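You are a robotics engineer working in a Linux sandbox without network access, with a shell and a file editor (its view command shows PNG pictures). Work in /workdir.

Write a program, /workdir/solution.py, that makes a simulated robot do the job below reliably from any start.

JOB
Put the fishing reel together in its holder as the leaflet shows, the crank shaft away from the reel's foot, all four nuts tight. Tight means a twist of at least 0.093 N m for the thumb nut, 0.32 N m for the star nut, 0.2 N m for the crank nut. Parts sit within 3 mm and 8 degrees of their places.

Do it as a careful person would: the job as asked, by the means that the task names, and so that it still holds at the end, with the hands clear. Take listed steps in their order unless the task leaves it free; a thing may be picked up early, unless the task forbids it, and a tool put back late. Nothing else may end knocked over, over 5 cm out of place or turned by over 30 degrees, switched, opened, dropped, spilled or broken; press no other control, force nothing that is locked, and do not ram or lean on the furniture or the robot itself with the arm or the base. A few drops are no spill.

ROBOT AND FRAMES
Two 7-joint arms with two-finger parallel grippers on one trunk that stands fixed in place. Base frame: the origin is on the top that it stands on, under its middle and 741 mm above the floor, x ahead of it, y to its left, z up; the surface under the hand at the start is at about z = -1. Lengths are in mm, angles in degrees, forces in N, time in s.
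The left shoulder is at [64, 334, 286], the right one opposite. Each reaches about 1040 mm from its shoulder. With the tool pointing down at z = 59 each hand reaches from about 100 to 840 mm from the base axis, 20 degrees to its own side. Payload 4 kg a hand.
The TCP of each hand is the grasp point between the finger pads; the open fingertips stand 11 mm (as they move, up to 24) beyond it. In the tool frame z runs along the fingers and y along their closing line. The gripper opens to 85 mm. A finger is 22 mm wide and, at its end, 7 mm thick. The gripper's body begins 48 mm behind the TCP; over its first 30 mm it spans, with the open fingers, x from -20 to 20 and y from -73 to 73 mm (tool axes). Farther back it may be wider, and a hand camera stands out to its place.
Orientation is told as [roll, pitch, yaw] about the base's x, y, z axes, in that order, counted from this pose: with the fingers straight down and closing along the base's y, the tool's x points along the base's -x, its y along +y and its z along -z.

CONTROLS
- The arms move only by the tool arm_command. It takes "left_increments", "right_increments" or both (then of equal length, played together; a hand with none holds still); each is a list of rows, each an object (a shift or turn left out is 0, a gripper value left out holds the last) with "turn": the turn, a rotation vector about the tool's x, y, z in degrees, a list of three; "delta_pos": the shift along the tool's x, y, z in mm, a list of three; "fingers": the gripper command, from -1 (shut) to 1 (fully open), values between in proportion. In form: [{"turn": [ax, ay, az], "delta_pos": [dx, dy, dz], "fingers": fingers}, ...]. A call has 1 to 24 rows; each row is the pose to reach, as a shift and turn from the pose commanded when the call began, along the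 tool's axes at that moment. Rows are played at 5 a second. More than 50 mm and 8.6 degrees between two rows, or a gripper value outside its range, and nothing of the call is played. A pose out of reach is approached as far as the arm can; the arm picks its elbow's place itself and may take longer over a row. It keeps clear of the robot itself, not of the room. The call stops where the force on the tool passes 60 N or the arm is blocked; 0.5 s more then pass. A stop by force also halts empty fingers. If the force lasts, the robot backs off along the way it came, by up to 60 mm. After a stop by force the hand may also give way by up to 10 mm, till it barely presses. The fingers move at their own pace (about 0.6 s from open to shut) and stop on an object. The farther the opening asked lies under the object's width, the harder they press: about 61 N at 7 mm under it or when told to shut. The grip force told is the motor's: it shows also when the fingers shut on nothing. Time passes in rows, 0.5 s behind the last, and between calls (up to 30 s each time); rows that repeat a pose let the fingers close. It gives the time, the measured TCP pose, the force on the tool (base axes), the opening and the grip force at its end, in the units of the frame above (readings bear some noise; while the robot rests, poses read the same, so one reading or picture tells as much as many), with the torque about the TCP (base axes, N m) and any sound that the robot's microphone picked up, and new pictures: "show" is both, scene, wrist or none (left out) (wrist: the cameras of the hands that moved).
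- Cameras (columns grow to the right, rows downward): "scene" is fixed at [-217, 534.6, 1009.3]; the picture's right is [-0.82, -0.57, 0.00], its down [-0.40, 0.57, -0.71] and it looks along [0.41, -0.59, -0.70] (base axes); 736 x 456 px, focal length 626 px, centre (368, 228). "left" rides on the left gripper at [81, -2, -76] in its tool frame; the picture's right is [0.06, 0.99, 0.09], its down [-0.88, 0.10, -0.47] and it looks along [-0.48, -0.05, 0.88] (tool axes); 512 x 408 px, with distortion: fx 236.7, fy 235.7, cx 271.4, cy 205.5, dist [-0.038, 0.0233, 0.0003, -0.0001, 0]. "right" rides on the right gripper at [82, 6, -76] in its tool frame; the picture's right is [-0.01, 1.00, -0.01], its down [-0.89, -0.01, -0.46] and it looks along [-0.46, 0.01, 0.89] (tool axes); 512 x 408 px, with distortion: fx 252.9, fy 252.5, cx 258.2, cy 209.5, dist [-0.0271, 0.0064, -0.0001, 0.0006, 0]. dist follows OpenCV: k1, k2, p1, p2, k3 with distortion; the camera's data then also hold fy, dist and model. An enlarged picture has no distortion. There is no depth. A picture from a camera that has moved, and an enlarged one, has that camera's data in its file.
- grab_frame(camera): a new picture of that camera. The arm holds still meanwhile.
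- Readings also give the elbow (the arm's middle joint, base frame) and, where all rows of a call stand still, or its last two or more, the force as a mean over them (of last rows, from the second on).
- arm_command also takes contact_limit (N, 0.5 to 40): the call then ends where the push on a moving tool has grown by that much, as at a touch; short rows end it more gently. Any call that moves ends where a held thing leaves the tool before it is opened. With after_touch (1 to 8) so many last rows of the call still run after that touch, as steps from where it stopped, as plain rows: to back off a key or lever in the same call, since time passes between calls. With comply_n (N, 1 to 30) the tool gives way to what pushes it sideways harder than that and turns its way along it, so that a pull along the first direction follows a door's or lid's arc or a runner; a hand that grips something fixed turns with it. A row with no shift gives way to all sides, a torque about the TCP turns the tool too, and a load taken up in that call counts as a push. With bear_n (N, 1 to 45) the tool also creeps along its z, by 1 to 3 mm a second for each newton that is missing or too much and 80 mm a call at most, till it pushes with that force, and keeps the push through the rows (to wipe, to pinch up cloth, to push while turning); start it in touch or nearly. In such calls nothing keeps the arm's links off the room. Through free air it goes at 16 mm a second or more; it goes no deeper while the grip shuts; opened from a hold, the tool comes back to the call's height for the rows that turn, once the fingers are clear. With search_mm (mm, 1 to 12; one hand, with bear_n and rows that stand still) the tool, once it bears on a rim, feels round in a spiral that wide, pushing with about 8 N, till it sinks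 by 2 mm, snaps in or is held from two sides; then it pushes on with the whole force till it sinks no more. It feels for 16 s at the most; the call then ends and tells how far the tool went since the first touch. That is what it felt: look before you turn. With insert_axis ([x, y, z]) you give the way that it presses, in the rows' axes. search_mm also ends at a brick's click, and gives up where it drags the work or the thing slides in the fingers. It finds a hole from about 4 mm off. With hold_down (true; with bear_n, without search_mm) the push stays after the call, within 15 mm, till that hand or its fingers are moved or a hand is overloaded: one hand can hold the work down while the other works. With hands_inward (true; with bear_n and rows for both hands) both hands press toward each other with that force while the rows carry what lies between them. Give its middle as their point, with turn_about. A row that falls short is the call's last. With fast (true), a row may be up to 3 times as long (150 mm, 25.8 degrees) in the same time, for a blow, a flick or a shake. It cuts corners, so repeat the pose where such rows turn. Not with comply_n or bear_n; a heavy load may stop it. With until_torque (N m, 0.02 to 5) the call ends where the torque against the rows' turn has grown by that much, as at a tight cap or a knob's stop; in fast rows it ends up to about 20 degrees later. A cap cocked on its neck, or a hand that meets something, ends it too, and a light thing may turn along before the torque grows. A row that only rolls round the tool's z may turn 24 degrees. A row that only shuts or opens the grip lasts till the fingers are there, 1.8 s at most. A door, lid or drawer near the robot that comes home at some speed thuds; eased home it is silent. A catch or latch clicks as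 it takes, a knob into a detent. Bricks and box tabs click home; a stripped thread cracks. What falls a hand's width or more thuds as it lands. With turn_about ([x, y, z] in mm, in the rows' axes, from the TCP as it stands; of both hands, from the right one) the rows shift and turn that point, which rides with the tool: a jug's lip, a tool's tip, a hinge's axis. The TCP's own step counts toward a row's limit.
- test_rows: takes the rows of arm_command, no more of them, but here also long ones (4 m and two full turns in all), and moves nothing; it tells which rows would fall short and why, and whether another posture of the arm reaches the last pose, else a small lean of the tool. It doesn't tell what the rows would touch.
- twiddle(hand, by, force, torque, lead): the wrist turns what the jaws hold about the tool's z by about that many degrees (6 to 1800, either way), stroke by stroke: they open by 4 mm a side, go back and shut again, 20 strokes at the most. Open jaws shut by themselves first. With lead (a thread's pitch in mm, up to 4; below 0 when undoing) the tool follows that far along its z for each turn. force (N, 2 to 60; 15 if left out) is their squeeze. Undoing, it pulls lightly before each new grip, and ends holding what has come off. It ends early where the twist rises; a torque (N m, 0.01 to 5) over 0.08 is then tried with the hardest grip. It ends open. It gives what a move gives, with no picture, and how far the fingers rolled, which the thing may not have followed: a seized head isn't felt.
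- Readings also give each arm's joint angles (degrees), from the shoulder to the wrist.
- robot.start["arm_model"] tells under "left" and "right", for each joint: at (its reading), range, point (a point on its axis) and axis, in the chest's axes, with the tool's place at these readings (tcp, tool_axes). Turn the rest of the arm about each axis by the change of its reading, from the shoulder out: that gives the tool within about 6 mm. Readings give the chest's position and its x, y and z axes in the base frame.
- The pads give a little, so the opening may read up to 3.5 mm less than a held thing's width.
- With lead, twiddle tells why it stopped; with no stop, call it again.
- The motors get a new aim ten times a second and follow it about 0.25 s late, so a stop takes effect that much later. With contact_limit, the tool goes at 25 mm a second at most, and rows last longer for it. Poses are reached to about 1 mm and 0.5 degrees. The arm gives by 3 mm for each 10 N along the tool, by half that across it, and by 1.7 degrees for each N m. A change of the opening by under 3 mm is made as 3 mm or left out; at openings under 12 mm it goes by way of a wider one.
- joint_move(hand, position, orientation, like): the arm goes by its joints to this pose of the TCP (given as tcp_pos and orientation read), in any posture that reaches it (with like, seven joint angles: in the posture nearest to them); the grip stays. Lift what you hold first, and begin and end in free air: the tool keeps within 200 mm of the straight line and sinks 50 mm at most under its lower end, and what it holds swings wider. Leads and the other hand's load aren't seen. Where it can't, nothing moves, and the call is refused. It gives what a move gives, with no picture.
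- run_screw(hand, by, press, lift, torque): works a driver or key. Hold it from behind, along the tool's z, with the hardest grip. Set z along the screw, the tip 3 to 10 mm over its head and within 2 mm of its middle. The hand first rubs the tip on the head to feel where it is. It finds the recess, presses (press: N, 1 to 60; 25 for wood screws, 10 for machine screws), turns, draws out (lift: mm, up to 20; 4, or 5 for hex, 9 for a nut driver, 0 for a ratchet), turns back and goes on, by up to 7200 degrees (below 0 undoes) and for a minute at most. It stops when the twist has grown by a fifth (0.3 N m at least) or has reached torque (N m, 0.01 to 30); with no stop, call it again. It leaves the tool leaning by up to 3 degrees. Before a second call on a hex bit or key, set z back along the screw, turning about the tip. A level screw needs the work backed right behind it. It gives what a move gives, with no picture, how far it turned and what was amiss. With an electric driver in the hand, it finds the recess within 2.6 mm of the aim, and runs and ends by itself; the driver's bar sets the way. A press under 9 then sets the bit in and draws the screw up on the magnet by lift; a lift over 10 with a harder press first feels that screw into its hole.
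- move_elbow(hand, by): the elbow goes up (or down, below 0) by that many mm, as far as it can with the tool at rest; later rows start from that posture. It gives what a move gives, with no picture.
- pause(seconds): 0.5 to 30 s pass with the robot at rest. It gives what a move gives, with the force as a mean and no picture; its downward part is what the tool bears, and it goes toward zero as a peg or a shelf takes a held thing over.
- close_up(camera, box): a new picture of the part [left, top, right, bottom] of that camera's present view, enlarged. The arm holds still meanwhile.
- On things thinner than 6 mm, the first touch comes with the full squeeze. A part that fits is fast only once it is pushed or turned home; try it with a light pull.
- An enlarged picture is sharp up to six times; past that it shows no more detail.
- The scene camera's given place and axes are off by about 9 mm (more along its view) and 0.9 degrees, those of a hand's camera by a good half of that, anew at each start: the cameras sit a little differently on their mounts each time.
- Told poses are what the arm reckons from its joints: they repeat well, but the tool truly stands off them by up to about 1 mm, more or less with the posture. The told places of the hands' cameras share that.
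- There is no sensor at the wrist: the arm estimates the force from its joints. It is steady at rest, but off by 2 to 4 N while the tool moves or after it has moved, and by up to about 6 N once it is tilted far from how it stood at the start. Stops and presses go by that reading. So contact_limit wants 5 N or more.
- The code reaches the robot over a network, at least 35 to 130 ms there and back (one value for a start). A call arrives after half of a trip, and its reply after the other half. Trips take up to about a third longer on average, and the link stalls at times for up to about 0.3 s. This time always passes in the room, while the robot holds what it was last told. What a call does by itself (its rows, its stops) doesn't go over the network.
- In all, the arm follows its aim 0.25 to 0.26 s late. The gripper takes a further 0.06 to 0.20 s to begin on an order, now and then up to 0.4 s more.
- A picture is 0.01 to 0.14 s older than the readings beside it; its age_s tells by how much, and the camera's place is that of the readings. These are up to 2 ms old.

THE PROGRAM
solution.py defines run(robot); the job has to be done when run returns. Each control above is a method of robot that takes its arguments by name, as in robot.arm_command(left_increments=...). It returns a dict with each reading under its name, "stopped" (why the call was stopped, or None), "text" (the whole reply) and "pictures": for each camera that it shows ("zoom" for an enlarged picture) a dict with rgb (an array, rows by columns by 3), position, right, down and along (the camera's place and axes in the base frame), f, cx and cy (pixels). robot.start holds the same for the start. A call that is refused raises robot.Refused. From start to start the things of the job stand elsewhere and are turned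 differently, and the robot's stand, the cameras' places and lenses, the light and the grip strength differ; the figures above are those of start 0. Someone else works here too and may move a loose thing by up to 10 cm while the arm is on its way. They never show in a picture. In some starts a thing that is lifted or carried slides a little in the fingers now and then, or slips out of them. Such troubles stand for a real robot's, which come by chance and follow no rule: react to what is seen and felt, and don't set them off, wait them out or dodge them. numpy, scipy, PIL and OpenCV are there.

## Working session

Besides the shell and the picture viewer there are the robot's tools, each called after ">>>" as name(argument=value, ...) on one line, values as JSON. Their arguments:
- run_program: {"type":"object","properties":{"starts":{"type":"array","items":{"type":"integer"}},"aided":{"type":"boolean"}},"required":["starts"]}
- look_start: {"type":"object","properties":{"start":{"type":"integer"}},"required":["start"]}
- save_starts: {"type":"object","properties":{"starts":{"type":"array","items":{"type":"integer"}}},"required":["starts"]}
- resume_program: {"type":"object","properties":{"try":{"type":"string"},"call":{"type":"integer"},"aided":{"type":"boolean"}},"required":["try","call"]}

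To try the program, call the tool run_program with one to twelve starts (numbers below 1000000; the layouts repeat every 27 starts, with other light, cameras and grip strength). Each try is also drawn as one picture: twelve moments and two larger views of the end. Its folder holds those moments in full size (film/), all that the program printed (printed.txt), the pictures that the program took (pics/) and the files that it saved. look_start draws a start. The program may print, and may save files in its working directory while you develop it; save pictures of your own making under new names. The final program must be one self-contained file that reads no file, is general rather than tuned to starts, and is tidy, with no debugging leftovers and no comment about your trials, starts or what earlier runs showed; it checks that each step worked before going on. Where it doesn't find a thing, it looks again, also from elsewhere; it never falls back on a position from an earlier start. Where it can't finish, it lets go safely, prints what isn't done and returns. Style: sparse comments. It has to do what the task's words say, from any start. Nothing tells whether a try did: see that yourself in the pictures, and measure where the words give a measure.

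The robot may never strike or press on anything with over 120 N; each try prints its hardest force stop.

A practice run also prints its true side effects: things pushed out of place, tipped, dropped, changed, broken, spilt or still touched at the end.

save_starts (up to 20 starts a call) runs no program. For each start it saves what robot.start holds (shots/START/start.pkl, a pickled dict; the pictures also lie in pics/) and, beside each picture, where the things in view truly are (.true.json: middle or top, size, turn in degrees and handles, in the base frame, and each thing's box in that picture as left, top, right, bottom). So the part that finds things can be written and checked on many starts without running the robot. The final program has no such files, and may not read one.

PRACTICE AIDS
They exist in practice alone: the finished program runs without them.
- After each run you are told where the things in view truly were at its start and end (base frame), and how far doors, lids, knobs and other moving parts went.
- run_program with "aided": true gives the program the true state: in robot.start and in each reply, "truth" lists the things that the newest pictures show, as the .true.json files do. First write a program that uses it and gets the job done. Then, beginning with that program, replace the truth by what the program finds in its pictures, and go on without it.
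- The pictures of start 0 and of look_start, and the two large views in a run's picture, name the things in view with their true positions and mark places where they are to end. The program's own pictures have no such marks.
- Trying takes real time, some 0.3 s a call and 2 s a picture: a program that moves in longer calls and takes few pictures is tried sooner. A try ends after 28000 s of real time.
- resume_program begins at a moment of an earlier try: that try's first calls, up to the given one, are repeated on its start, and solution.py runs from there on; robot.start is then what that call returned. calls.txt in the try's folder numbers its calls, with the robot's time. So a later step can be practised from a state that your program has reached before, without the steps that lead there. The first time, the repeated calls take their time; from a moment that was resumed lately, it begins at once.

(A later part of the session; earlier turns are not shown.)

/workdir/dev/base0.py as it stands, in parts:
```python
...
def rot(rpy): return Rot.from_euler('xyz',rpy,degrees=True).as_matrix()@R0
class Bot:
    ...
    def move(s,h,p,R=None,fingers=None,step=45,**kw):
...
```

View /workdir/tmp/leaf.png

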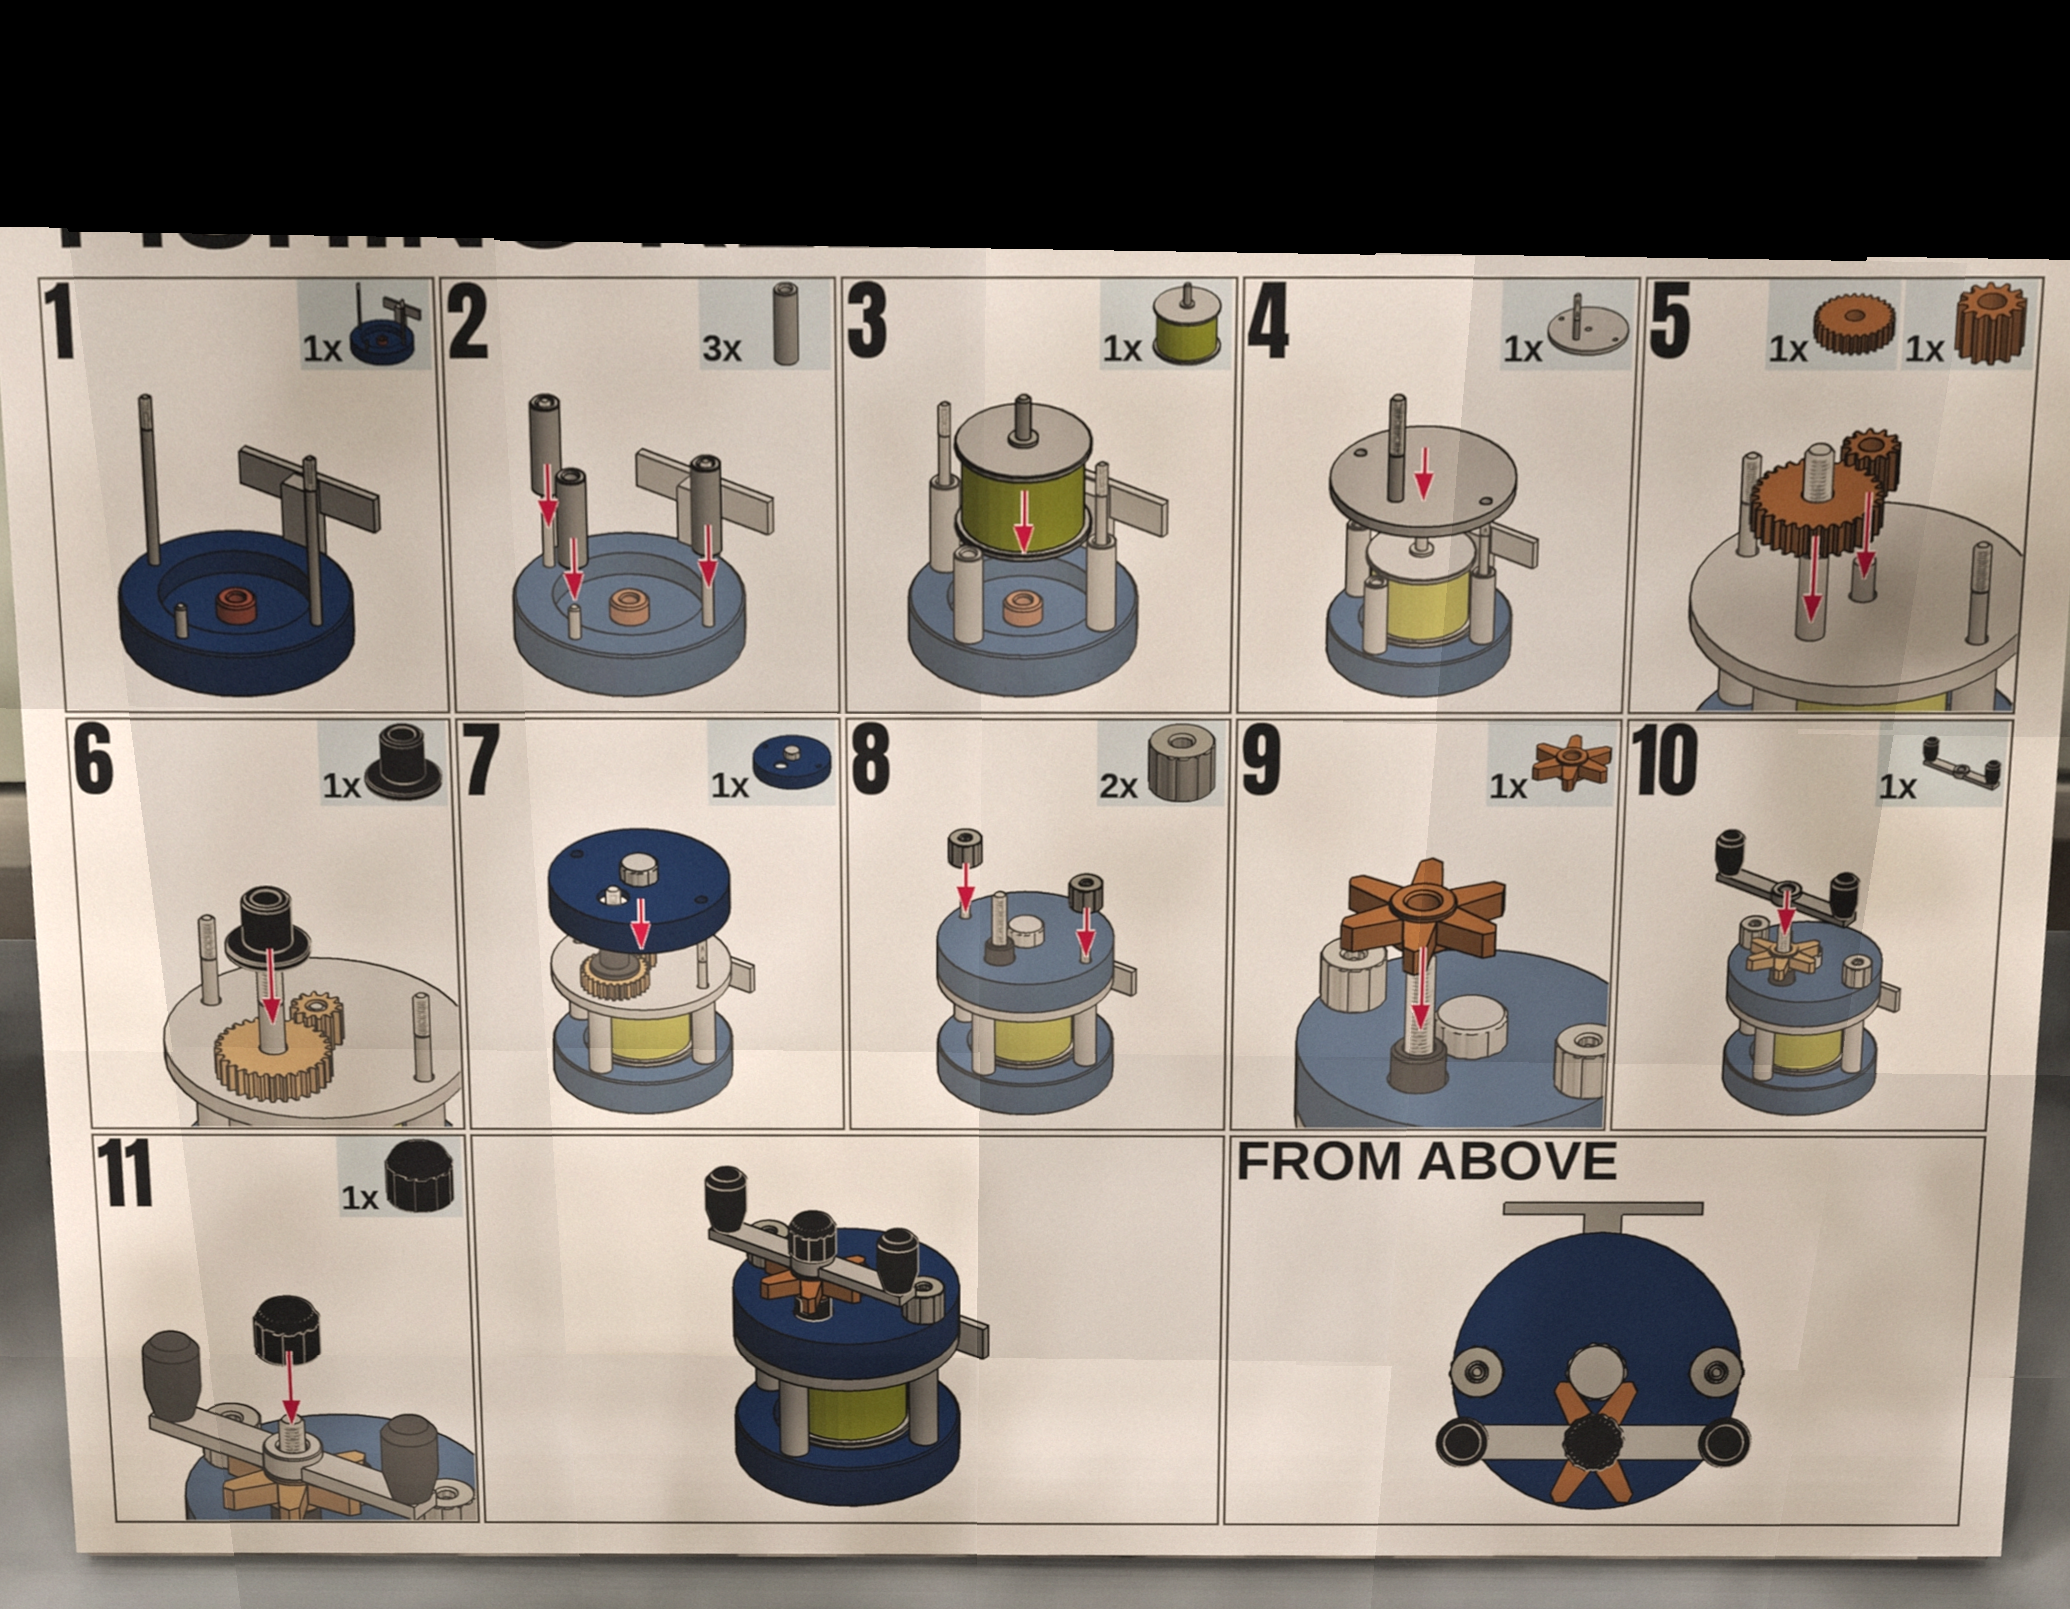

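View /workdir/tmp/parts0.png

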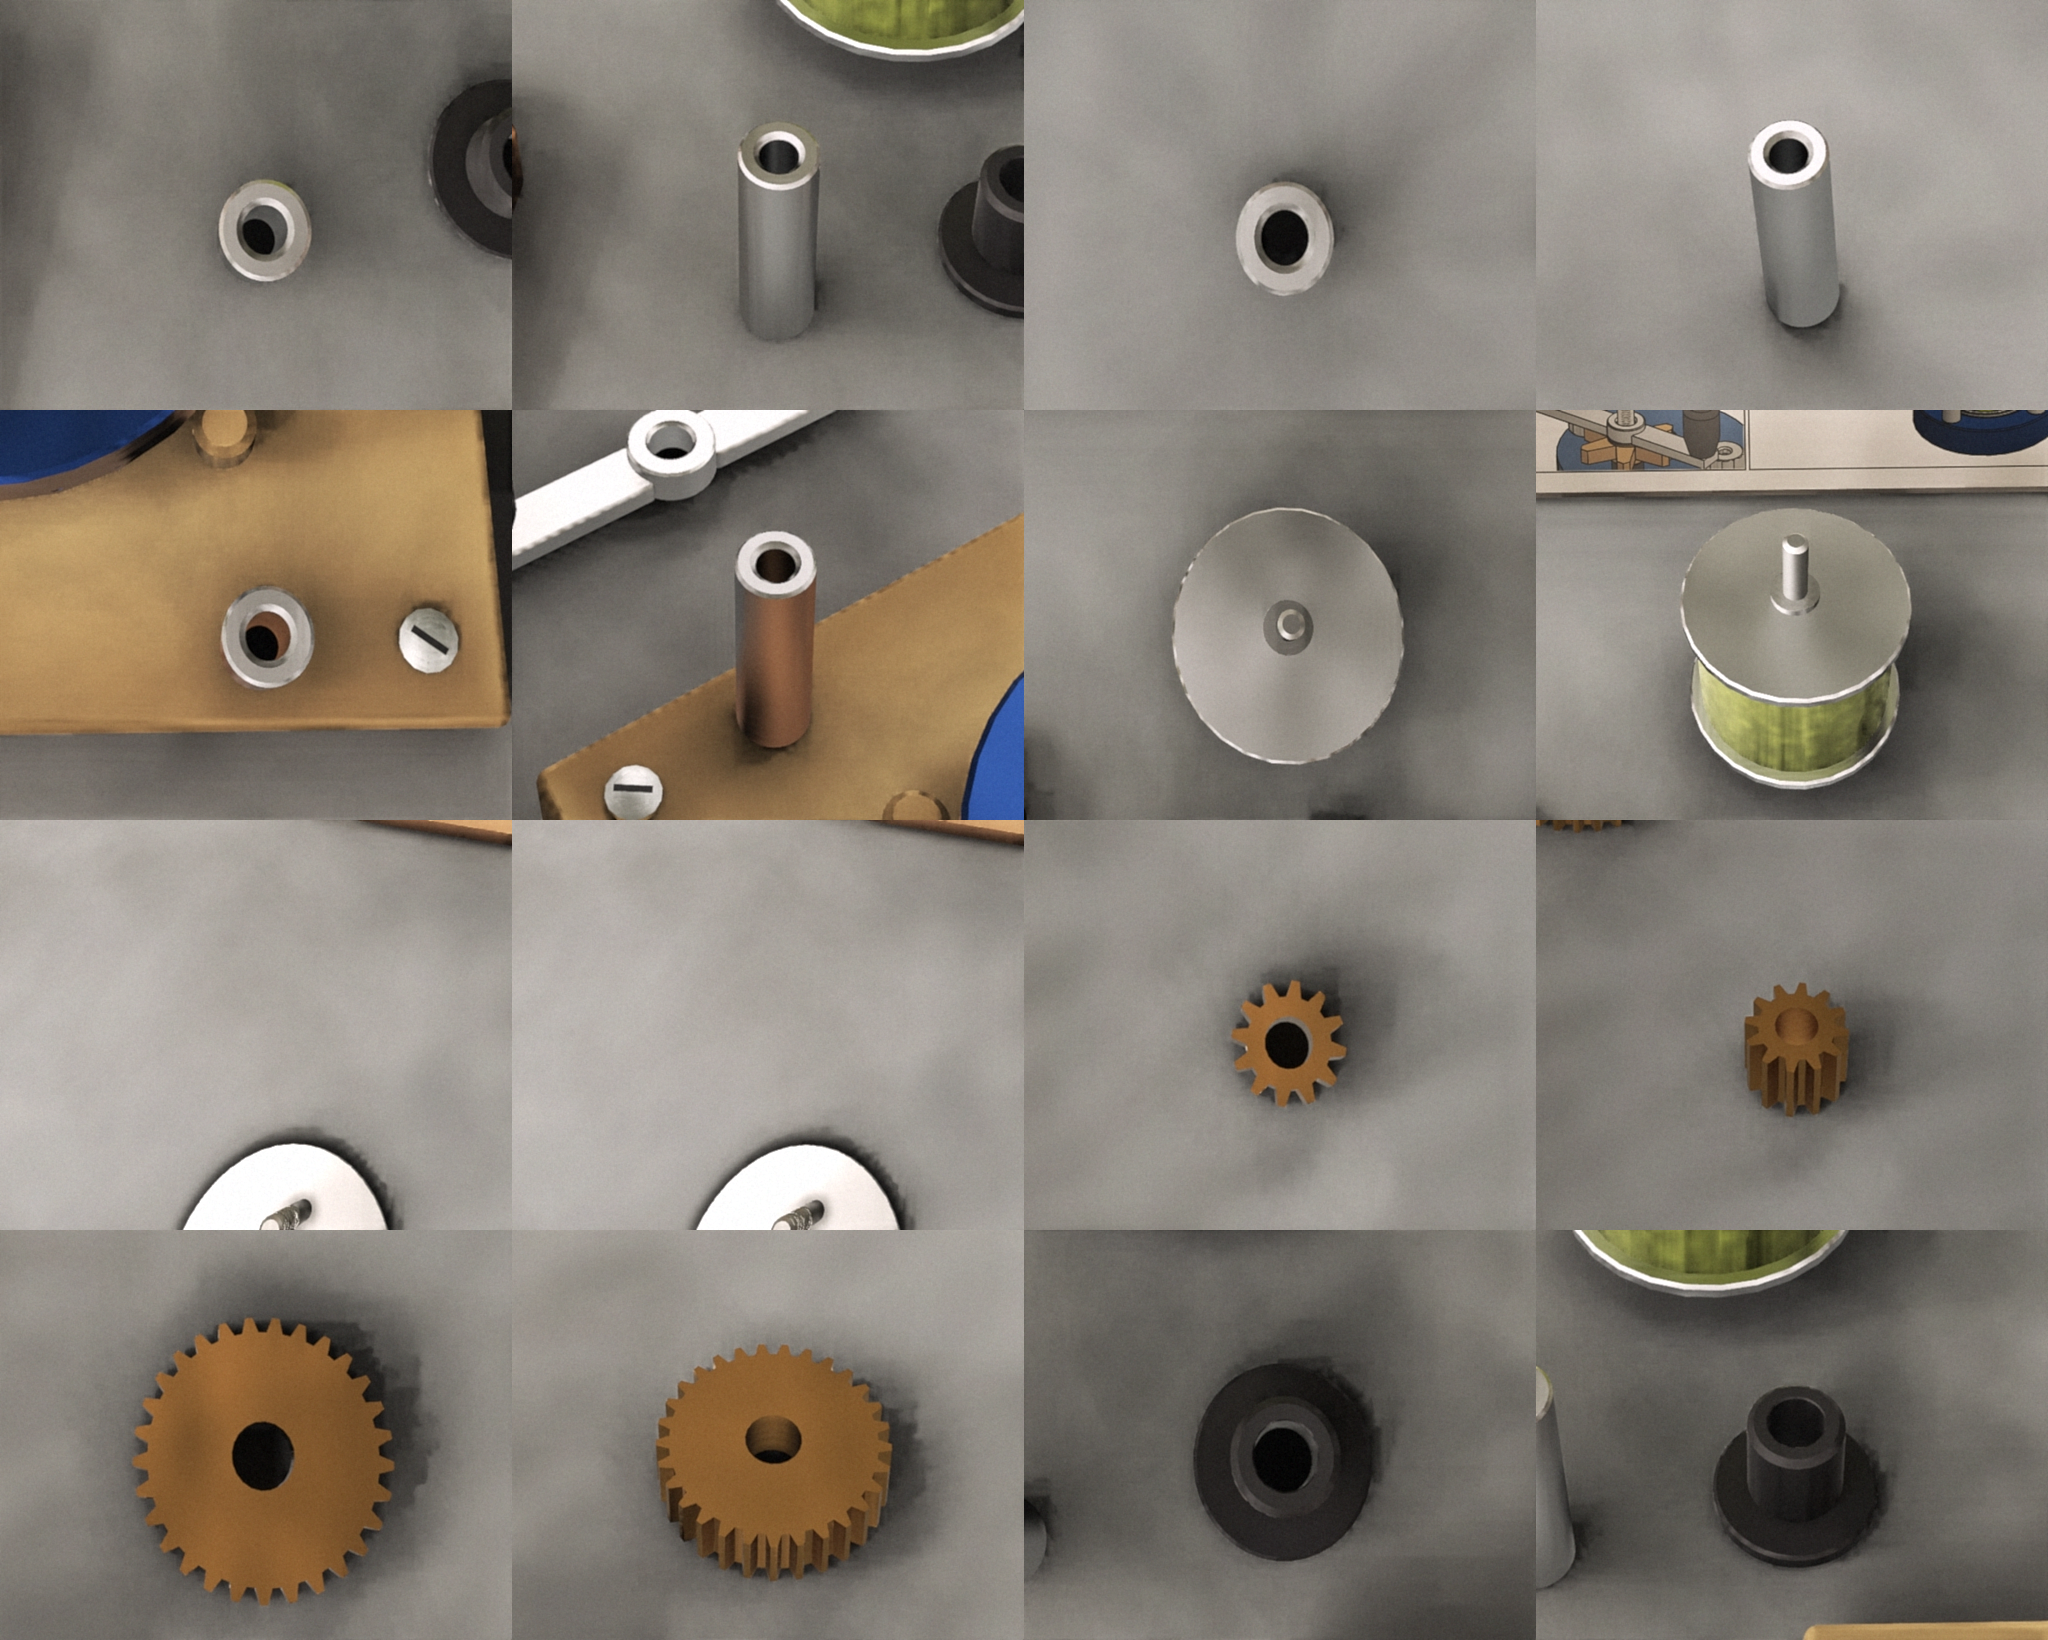

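View /workdir/tmp/parts1.png

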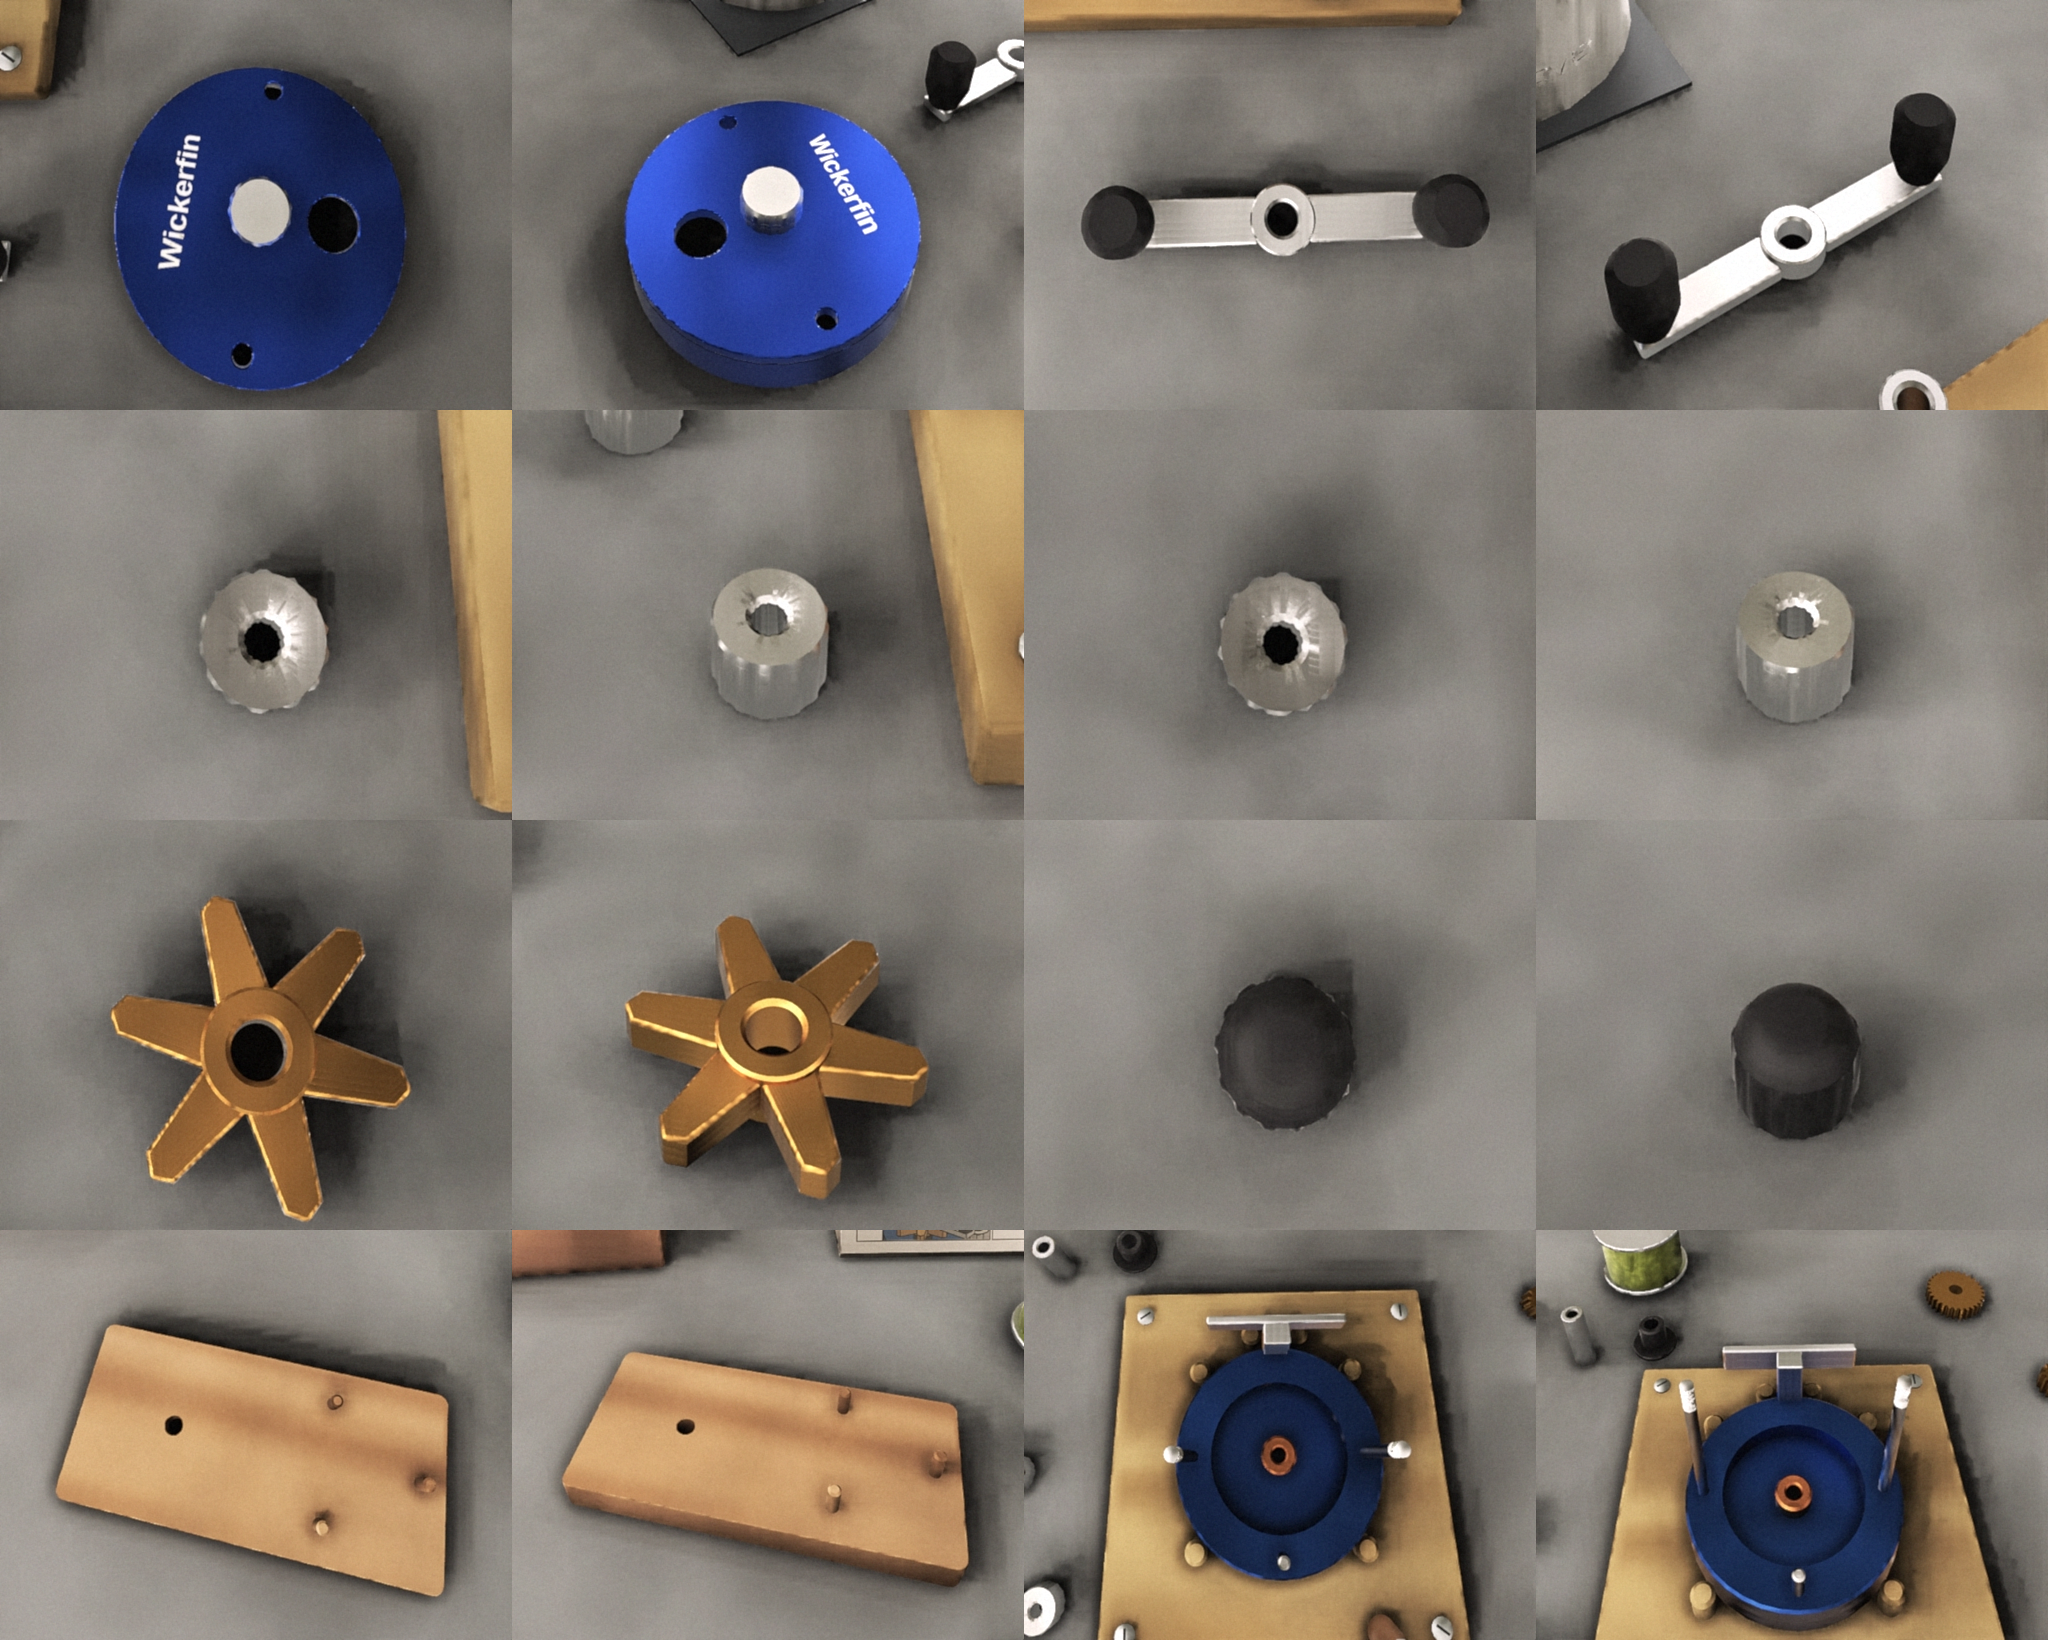

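>>> save_starts(starts=[27,28,31,32,50,55,58,1000,1003])

```text
shots/27: start.pkl, pics/000_scene.true.json, pics/000_right.true.json, pics/000_left.true.json
shots/28: start.pkl, pics/000_scene.true.json, pics/000_right.true.json, pics/000_left.true.json
shots/31: start.pkl, pics/000_scene.true.json, pics/000_right.true.json, pics/000_left.true.json
shots/32: start.pkl, pics/000_scene.true.json, pics/000_right.true.json, pics/000_left.true.json
shots/50: start.pkl, pics/000_scene.true.json, pics/000_right.true.json, pics/000_left.true.json
shots/55: start.pkl, pics/000_scene.true.json, pics/000_right.true.json, pics/000_left.true.json
shots/58: start.pkl, pics/000_scene.true.json, pics/000_right.true.json, pics/000_left.true.json
shots/1000: start.pkl, pics/000_scene.true.json, pics/000_right.true.json, pics/000_left.true.json
shots/1003: start.pkl, pics/000_scene.true.json, pics/000_right.true.json, pics/000_left.true.json
```

```bash
cd /workdir
cat > tmp/cmp.py <<'E'
import json,pickle,numpy as np
def things(s):
    th={}
    for c in ('scene','left','right'):
        for t in json.load(open(f'shots/{s}/pics/000_{c}.true.json'))['things']:
            th[(t['name'],tuple(t['centre']))]=t
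    return list(th.values())
if __name__=='__main__':
  for s in (0,27,1,28,55,1000,4,31,58,1003,5,32,23,50):
    print(s,[(t['name'].split()[-1][:4],*[int(v) for v in t['centre']],int(t['yaw']),t['tilt']) for t in things(s)][:7])
  print('near bases/pole or far')
  for s in range(27):
    T=things(s); o=[]
    for t in T:
        p=np.array(t['centre'][:2])
        d=[np.linalg.norm(p-q) for q in ([60,330],[60,-330],[0,0])]
        if t['name'].split()[-1] in('carton','leaflet','block','frame'): continue
        if min(d)<150 or min(d[:2])>700: o.append((t['name'],t['centre'][:2],np.round(d).tolist()))
    if o: print(s,o)
E
python3 tmp/cmp.py
cat dev/base0.py > solution.py; cat >> solution.py <<'E'
def run(robot):
    b=Bot(robot)
    def show(tag,h='right'):
        l=b.last; print(tag,l['t'],l[h+'_tcp_pos'],l[h+'_orientation'],'F',l[h+'_wrist_force'],l[h+'_torque'],'w',l[h+'_width'],'q',l[h+'_joint angles'],l['stopped'],[k+':'+str(l[k]) for k in l if k not in robot.start])
    b.move('left',[400,400,366])
    b.move('right',[330,-260,250],rot([0,0,90])); show('move')
    for i in range(4):
        b.last=robot.pause(seconds=0.5); show('pause')
    for d in ([.3,0,0],[.3,0,0],[-.3,0,0],[0,.2,0],[0,.2,0],[0,-.5,0],[0,0,5],[0,0,20],[0,0,-25]):
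        b.last=robot.arm_command(right_increments=[dict(delta_pos=d)]); show(str(d))
        b.last=robot.pause(seconds=1); show('  pause')
    for f in (0,-.5,-.7,-.75,-1,-.8):
        b.last=robot.arm_command(right_increments=[dict(fingers=f)]); show('f%s'%f)
    for p,y in (([250,0,250],180),([150,-150,250],200),([250,-330,250],180),([200,-600,250],100),([500,-450,300],150),([330,-260,250],180)):
        b.move('right',p,rot([0,0,y])); show(str(p))
    t=time.time()
    b.last=robot.joint_move(hand='right',position=[330,-260,250],orientation=[0,0,180],like=[15,0,0,110,0,70,0]); show('jm'); print(time.time()-t)
    r=robot.test_rows(right_increments=[dict(delta_pos=[-200,70,200])]); print(r)
    r=robot.test_rows(right_increments=[dict(delta_pos=[-20,70,100])]); print(r)
    r=robot.test_rows(right_increments=[dict(delta_pos=[-130,-260,0]),dict(delta_pos=[-200,-260,200]),dict(delta_pos=[-250,-260,200]),dict(delta_pos=[-300,-260,200])]); print(r)
    t=time.time(); b.last=robot.pause(seconds=20); print(time.time()-t)
E
```

```text
0 [('pill', 417, -141, 19, -127, 0), ('pill', 163, -73, 19, 52, 0), ('pill', 248, -303, 35, 94, 0), ('spoo', 486, -168, 34, 42, 0), ('plat', 163, 57, 31, 72, 0), ('gear', 390, -410, 5, 11, 0), ('gear', 459, -372, 3, -25, 0)]
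27 [('pill', 417, -141, 19, -127, 0), ('pill', 163, -73, 19, 52, 0), ('pill', 248, -304, 35, 94, 0), ('spoo', 486, -169, 34, 42, 0), ('plat', 163, 57, 31, 72, 0), ('gear', 390, -410, 5, 11, 0), ('gear', 459, -372, 3, -25, 0)]
1 [('pill', 359, 39, 17, 14, 0), ('pill', 507, -66, 17, 1, 0), ('pill', 465, -66, 17, 77, 0), ('spoo', 165, -122, 30, 64, 22), ('plat', 49, -182, 29, 40, 0), ('gear', 233, -208, 3, 59, 0), ('gear', 303, 94, 2, 142, 0)]
28 [('pill', 359, 39, 17, 14, 0), ('pill', 507, -66, 17, 1, 0), ('pill', 465, -66, 17, 77, 0), ('spoo', 175, -119, 30, 60, 22), ('plat', 49, -182, 29, 40, 0), ('gear', 233, -208, 3, 59, 0), ('gear', 303, 94, 2, 142, 0)]
55 [('pill', 359, 39, 17, 14, 0), ('pill', 507, -66, 17, 1, 0), ('pill', 465, -66, 17, 77, 0), ('spoo', 164, -123, 30, 64, 22), ('plat', 49, -182, 29, 40, 0), ('gear', 233, -208, 3, 59, 0), ('gear', 303, 94, 2, 142, 0)]
1000 [('pill', 359, 39, 17, 14, 0), ('pill', 507, -66, 17, 1, 0), ('pill', 465, -66, 17, 77, 0), ('spoo', 177, -113, 30, 62, 22), ('plat', 49, -182, 29, 40, 0), ('gear', 233, -208, 3, 59, 0), ('gear', 303, 94, 2, 142, 0)]
4 [('pill', 419, -200, -3, -93, 90), ('pill', 184, -247, 11, -176, 0), ('pill', 317, -305, 11, -21, 0), ('spoo', 471, -244, 26, 24, 0), ('plat', 136, 53, 23, 88, 0), ('gear', 226, 9, -3, -68, 0), ('gear', 394, -395, -4, 75, 0)]
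31 [('pill', 421, -200, -3, -93, 90), ('pill', 184, -247, 11, -176, 0), ('pill', 317, -305, 11, -21, 0), ('spoo', 471, -244, 26, 24, 0), ('plat', 136, 53, 23, 88, 0), ('gear', 226, 9, -3, -68, 0), ('gear', 394, -395, -4, 75, 0)]
58 [('pill', 419, -201, -3, -93, 90), ('pill', 184, -247, 11, -176, 0), ('pill', 317, -305, 11, -21, 0), ('spoo', 471, -244, 26, 24, 0), ('plat', 136, 53, 23, 88, 0), ('gear', 226, 9, -3, -68, 0), ('gear', 394, -395, -4, 75, 0)]
1003 [('pill', 424, -200, -3, -93, 90), ('pill', 184, -247, 11, -176, 0), ('pill', 317, -305, 11, -21, 0), ('spoo', 471, -244, 26, 24, 0), ('plat', 136, 53, 23, 88, 0), ('gear', 226, 9, -3, -68, 0), ('gear', 394, -395, -4, 75, 0)]
5 [('pill', 496, -284, 14, -152, 0), ('pill', 483, -14, 0, -137, 90), ('pill', 319, -120, 14, 53, 0), ('spoo', 426, -289, 29, 93, 0), ('plat', 196, 75, 26, 96, 0), ('gear', 423, -168, 0, 8, 0), ('gear', 456, 18, -2, -49, 0)]
32 [('pill', 496, -284, 14, -152, 0), ('pill', 484, -15, 0, -137, 90), ('pill', 319, -120, 14, 53, 0), ('spoo', 426, -290, 29, 93, 0), ('plat', 196, 74, 26, 96, 0), ('gear', 423, -168, 0, 8, 0), ('gear', 456, 18, -2, -49, 0)]
23 [('pill', 456, -67, 11, 72, 0), ('pill', 249, 201, -3, 123, 90), ('pill', 301, 235, 11, -14, 0), ('spoo', 433, -4, 26, -124, 0), ('plat', 531, 416, 23, -31, 0), ('gear', 342, 329, -3, -110, 0), ('gear', 214, 179, -4, -58, 0)]
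50 [('pill', 456, -67, 11, 72, 0), ('pill', 252, 203, -3, 124, 90), ('pill', 301, 235, 11, -14, 0), ('spoo', 433, -4, 26, -124, 0), ('plat', 531, 416, 23, -31, 0), ('gear', 342, 329, -3, -110, 0), ('gear', 214, 179, -4, -58, 0)]
near bases/pole or far
0 [('double crank', [183.0, -286.0], [628.0, 131.0, 340.0])]
1 [('bridge plate', [49.0, -182.0], [512.0, 148.0, 188.0])]
2 [('small gear', [173.0, 321.0], [113.0, 661.0, 365.0]), ('crank nut', [102.0, 90.0], [244.0, 422.0, 136.0])]
4 [('spacer pillar', [184.0, -247.0], [590.0, 149.0, 308.0]), ('bridge plate', [136.0, 53.0], [287.0, 390.0, 146.0]), ('thumb nut', [145.0, -326.0], [661.0, 85.0, 357.0])]
6 [('double crank', [198.0, -359.0], [703.0, 141.0, 410.0])]
7 [('spacer pillar', [79.0, -251.0], [581.0, 81.0, 263.0]), ('small gear', [147.0, -321.0], [657.0, 87.0, 353.0])]
9 [('large gear', [120.0, -236.0], [569.0, 112.0, 265.0])]
11 [('double crank', [812.0, -306.0], [985.0, 752.0, 868.0]), ('star nut', [860.0, -435.0], [1107.0, 807.0, 964.0])]
12 [('thumb nut', [154.0, 384.0], [108.0, 720.0, 414.0])]
13 [('drag collar', [117.0, 2.0], [333.0, 337.0, 117.0])]
14 [('line spool', [167.0, 245.0], [137.0, 585.0, 297.0]), ('drag collar', [-80.0, -84.0], [437.0, 283.0, 116.0]), ('gear cover', [78.0, -124.0], [454.0, 207.0, 146.0]), ('thumb nut', [74.0, 76.0], [254.0, 406.0, 106.0]), ('crank nut', [115.0, -246.0], [579.0, 100.0, 272.0])]
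15 [('spacer pillar', [191.0, -269.0], [613.0, 145.0, 330.0]), ('large gear', [85.0, -20.0], [351.0, 311.0, 87.0])]
16 [('small gear', [180.0, -368.0], [708.0, 126.0, 410.0])]
18 [('crank nut', [178.0, 346.0], [119.0, 686.0, 389.0])]
19 [('gear cover', [62.0, 189.0], [141.0, 519.0, 199.0])]
21 [('thumb nut', [91.0, 112.0], [220.0, 443.0, 144.0])]
24 [('line spool', [36.0, 239.0], [94.0, 570.0, 242.0]), ('small gear', [142.0, -12.0], [352.0, 328.0, 143.0])]
```

>>> run_program(starts=[0], aided=true)

```text
start 0: the program ran to its end; ended at 82 s after 41 calls; force stops 0; side effects: none; picture: runs/006_start0/film.png
truly, at the start (base frame, mm): spacer pillar middle [417.0, -141.0, 19.0], turned -127.0 degrees; spacer pillar middle [163.0, -73.0, 19.0], turned 52.0 degrees; spacer pillar middle [248.0, -303.0, 35.0], turned 94.0 degrees; line spool middle [486.0, -168.0, 34.0], turned 42.0 degrees; bridge plate middle [163.0, 57.0, 31.0], turned 72.0 degrees; small gear middle [390.0, -410.0, 5.0], turned 11.0 degrees; large gear middle [459.0, -372.0, 3.0], turned -25.0 degrees; drag collar middle [426.0, -182.0, 8.0], turned 129.0 degrees; gear cover middle [197.0, -419.0, 12.0], turned -9.0 degrees; double crank middle [183.0, -286.0, 14.0], turned 91.0 degrees; thumb nut middle [258.0, -153.0, 6.0], turned 73.0 degrees; thumb nut middle [311.0, -131.0, 6.0], turned -134.0 degrees; star nut middle [347.0, -467.0, 5.0], turned -44.0 degrees; crank nut middle [421.0, -512.0, 7.0], turned -19.0 degrees; spool block middle [427.0, -18.0, 12.0], turned -103.0 degrees; reel frame middle [322.0, -261.0, 63.0], turned -90.0 degrees
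truly, at the end (base frame, mm): spacer pillar middle [417.0, -141.0, 19.0], turned -127.0 degrees; spacer pillar middle [163.0, -73.0, 19.0], turned 52.0 degrees; spacer pillar middle [248.0, -303.0, 35.0], turned 94.0 degrees; line spool middle [486.0, -168.0, 34.0], turned 42.0 degrees; bridge plate middle [163.0, 57.0, 31.0], turned 72.0 degrees; small gear middle [390.0, -410.0, 5.0], turned 11.0 degrees; large gear middle [459.0, -372.0, 3.0], turned -25.0 degrees; drag collar middle [426.0, -182.0, 8.0], turned 129.0 degrees; gear cover middle [197.0, -419.0, 12.0], turned -9.0 degrees; double crank middle [183.0, -286.0, 14.0], turned 91.0 degrees; thumb nut middle [258.0, -153.0, 6.0], turned 73.0 degrees; thumb nut middle [311.0, -131.0, 6.0], turned -134.0 degrees; star nut middle [347.0, -467.0, 5.0], turned -44.0 degrees; crank nut middle [421.0, -512.0, 7.0], turned -19.0 degrees; reel frame middle [322.0, -261.0, 63.0], turned -90.0 degrees; spool block middle [427.0, -18.0, 12.0], turned -103.0 degrees
t by 35.0 mm and 0.0 degrees; no clear posture reaches the last pose from here)", 'right hand would fall short': "row 4 (row 4: the arm would meet the robot's body; short by 35.0 mm and 0.0 degrees; no clear posture reaches the last pose from here)", 'truth': [{'name': 'spacer pillar', 'centre': [417.0, -141.0, 19.0], 'size': [12.0, 12.0, 40.0], 'yaw': -127.0, 'tilt': 0, 'foot_top_z': [-1.0, 39.0]}, {'name': 'spacer pillar', 'centre': [163.0, -73.0, 19.0], 'size': [12.0, 12.0, 40.0], 'yaw': 52.0, 'tilt': 0, 'foot_top_z': [-1.0, 39.0]}, {'name': 'spacer pillar', 'centre': [248.0, -303.0, 35.0], 'size': [12.0, 12.0, 40.0], 'yaw': 94.0, 'tilt': 0, 'foot_top_z': [15.0, 55.0]}, {'name': 'line spool', 'centre': [486.0, -168.0, 34.0], 'size': [56.0, 56.0, 70.0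], 'yaw': 42.0, 'tilt': 0, 'foot_top_z': [-1.0, 69.0]}, {'name': 'bridge plate', 'centre': [163.0, 57.0, 31.0], 'size': [94.0, 94.0, 64.0], 'yaw': 72.0, 'tilt': 0, 'foot_top_z': [-1.0, 63.0]}, {'name': 'small gear', 'centre': [390.0, -410.0, 5.0], 'size': [13.0, 13.0, 12.0], 'yaw': 11.0, 'tilt': 0, 'foot_top_z': [-1.0, 11.0]}, {'name': 'large gear', 'centre': [459.0, -372.0, 3.0], 'size': [33.0, 33.0, 9.0], 'yaw': -25.0, 'tilt': 0, 'foot_top_z': [-1.0, 8.0]}, {'name': 'drag collar', 'centre': [426.0, -182.0, 8.0], 'size': [26.0, 26.0, 19.0], 'yaw': 129.0, 'tilt': 0, 'foot_top_z': [-1.0, 18.0]}, {'name': 'gear cover', 'centre': [197.0, -419.0, 12.0], 'size': [94.0, 94.0, 27.0], 'yaw': -9.0, 'tilt': 0, 'foot_top_z': [-1.0, 26.0]}, {'name': 'double crank', 'centre': [183.0, -286.0, 14.0], 'size': [103.0, 18.0, 31.0], 'yaw': 91.0, 'tilt': 0, 'foot_top_z': [-1.0, 30.0]}, {'name': 'thumb nut', 'centre': [258.0, -153.0, 6.0], 'size': [18.0, 18.0, 14.0], 'yaw': 73.0, 'tilt': 0, 'foot_top_z': [-1.0, 13.0]}, {'name': 'thumb nut', 'centre': [311.0, -131.0, 6.0], 'size': [18.0, 18.0, 14.0], 'yaw': -134.0, 'tilt': 0, 'foot_top_z': [-1.0, 13.0]}, {'name': 'star nut', 'centre': [347.0, -467.0, 5.0], 'size': [48.0, 42.0, 12.0], 'yaw': -44.0, 'tilt': 0, 'foot_top_z': [-1.0, 11.0]}, {'name': 'crank nut', 'centre': [421.0, -512.0, 7.0], 'size': [20.0, 20.0, 17.0], 'yaw': -19.0, 'tilt': 0, 'foot_top_z': [-1.0, 16.0]}, {'name': 'reel frame', 'centre': [322.0, -261.0, 63.0], 'size': [94.0, 104.0, 96.0], 'yaw': -90.0, 'tilt': 0, 'foot_top_z': [15.0, 111.0]}, {'name': 'spool block', 'centre': [427.0, -18.0, 12.0], 'size': [150.0, 70.0, 26.0], 'yaw': -103.0, 'tilt': 0, 'foot_top_z': [-1.0, 25.0]}], 'pictures': {}}
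8.112097024917603
```

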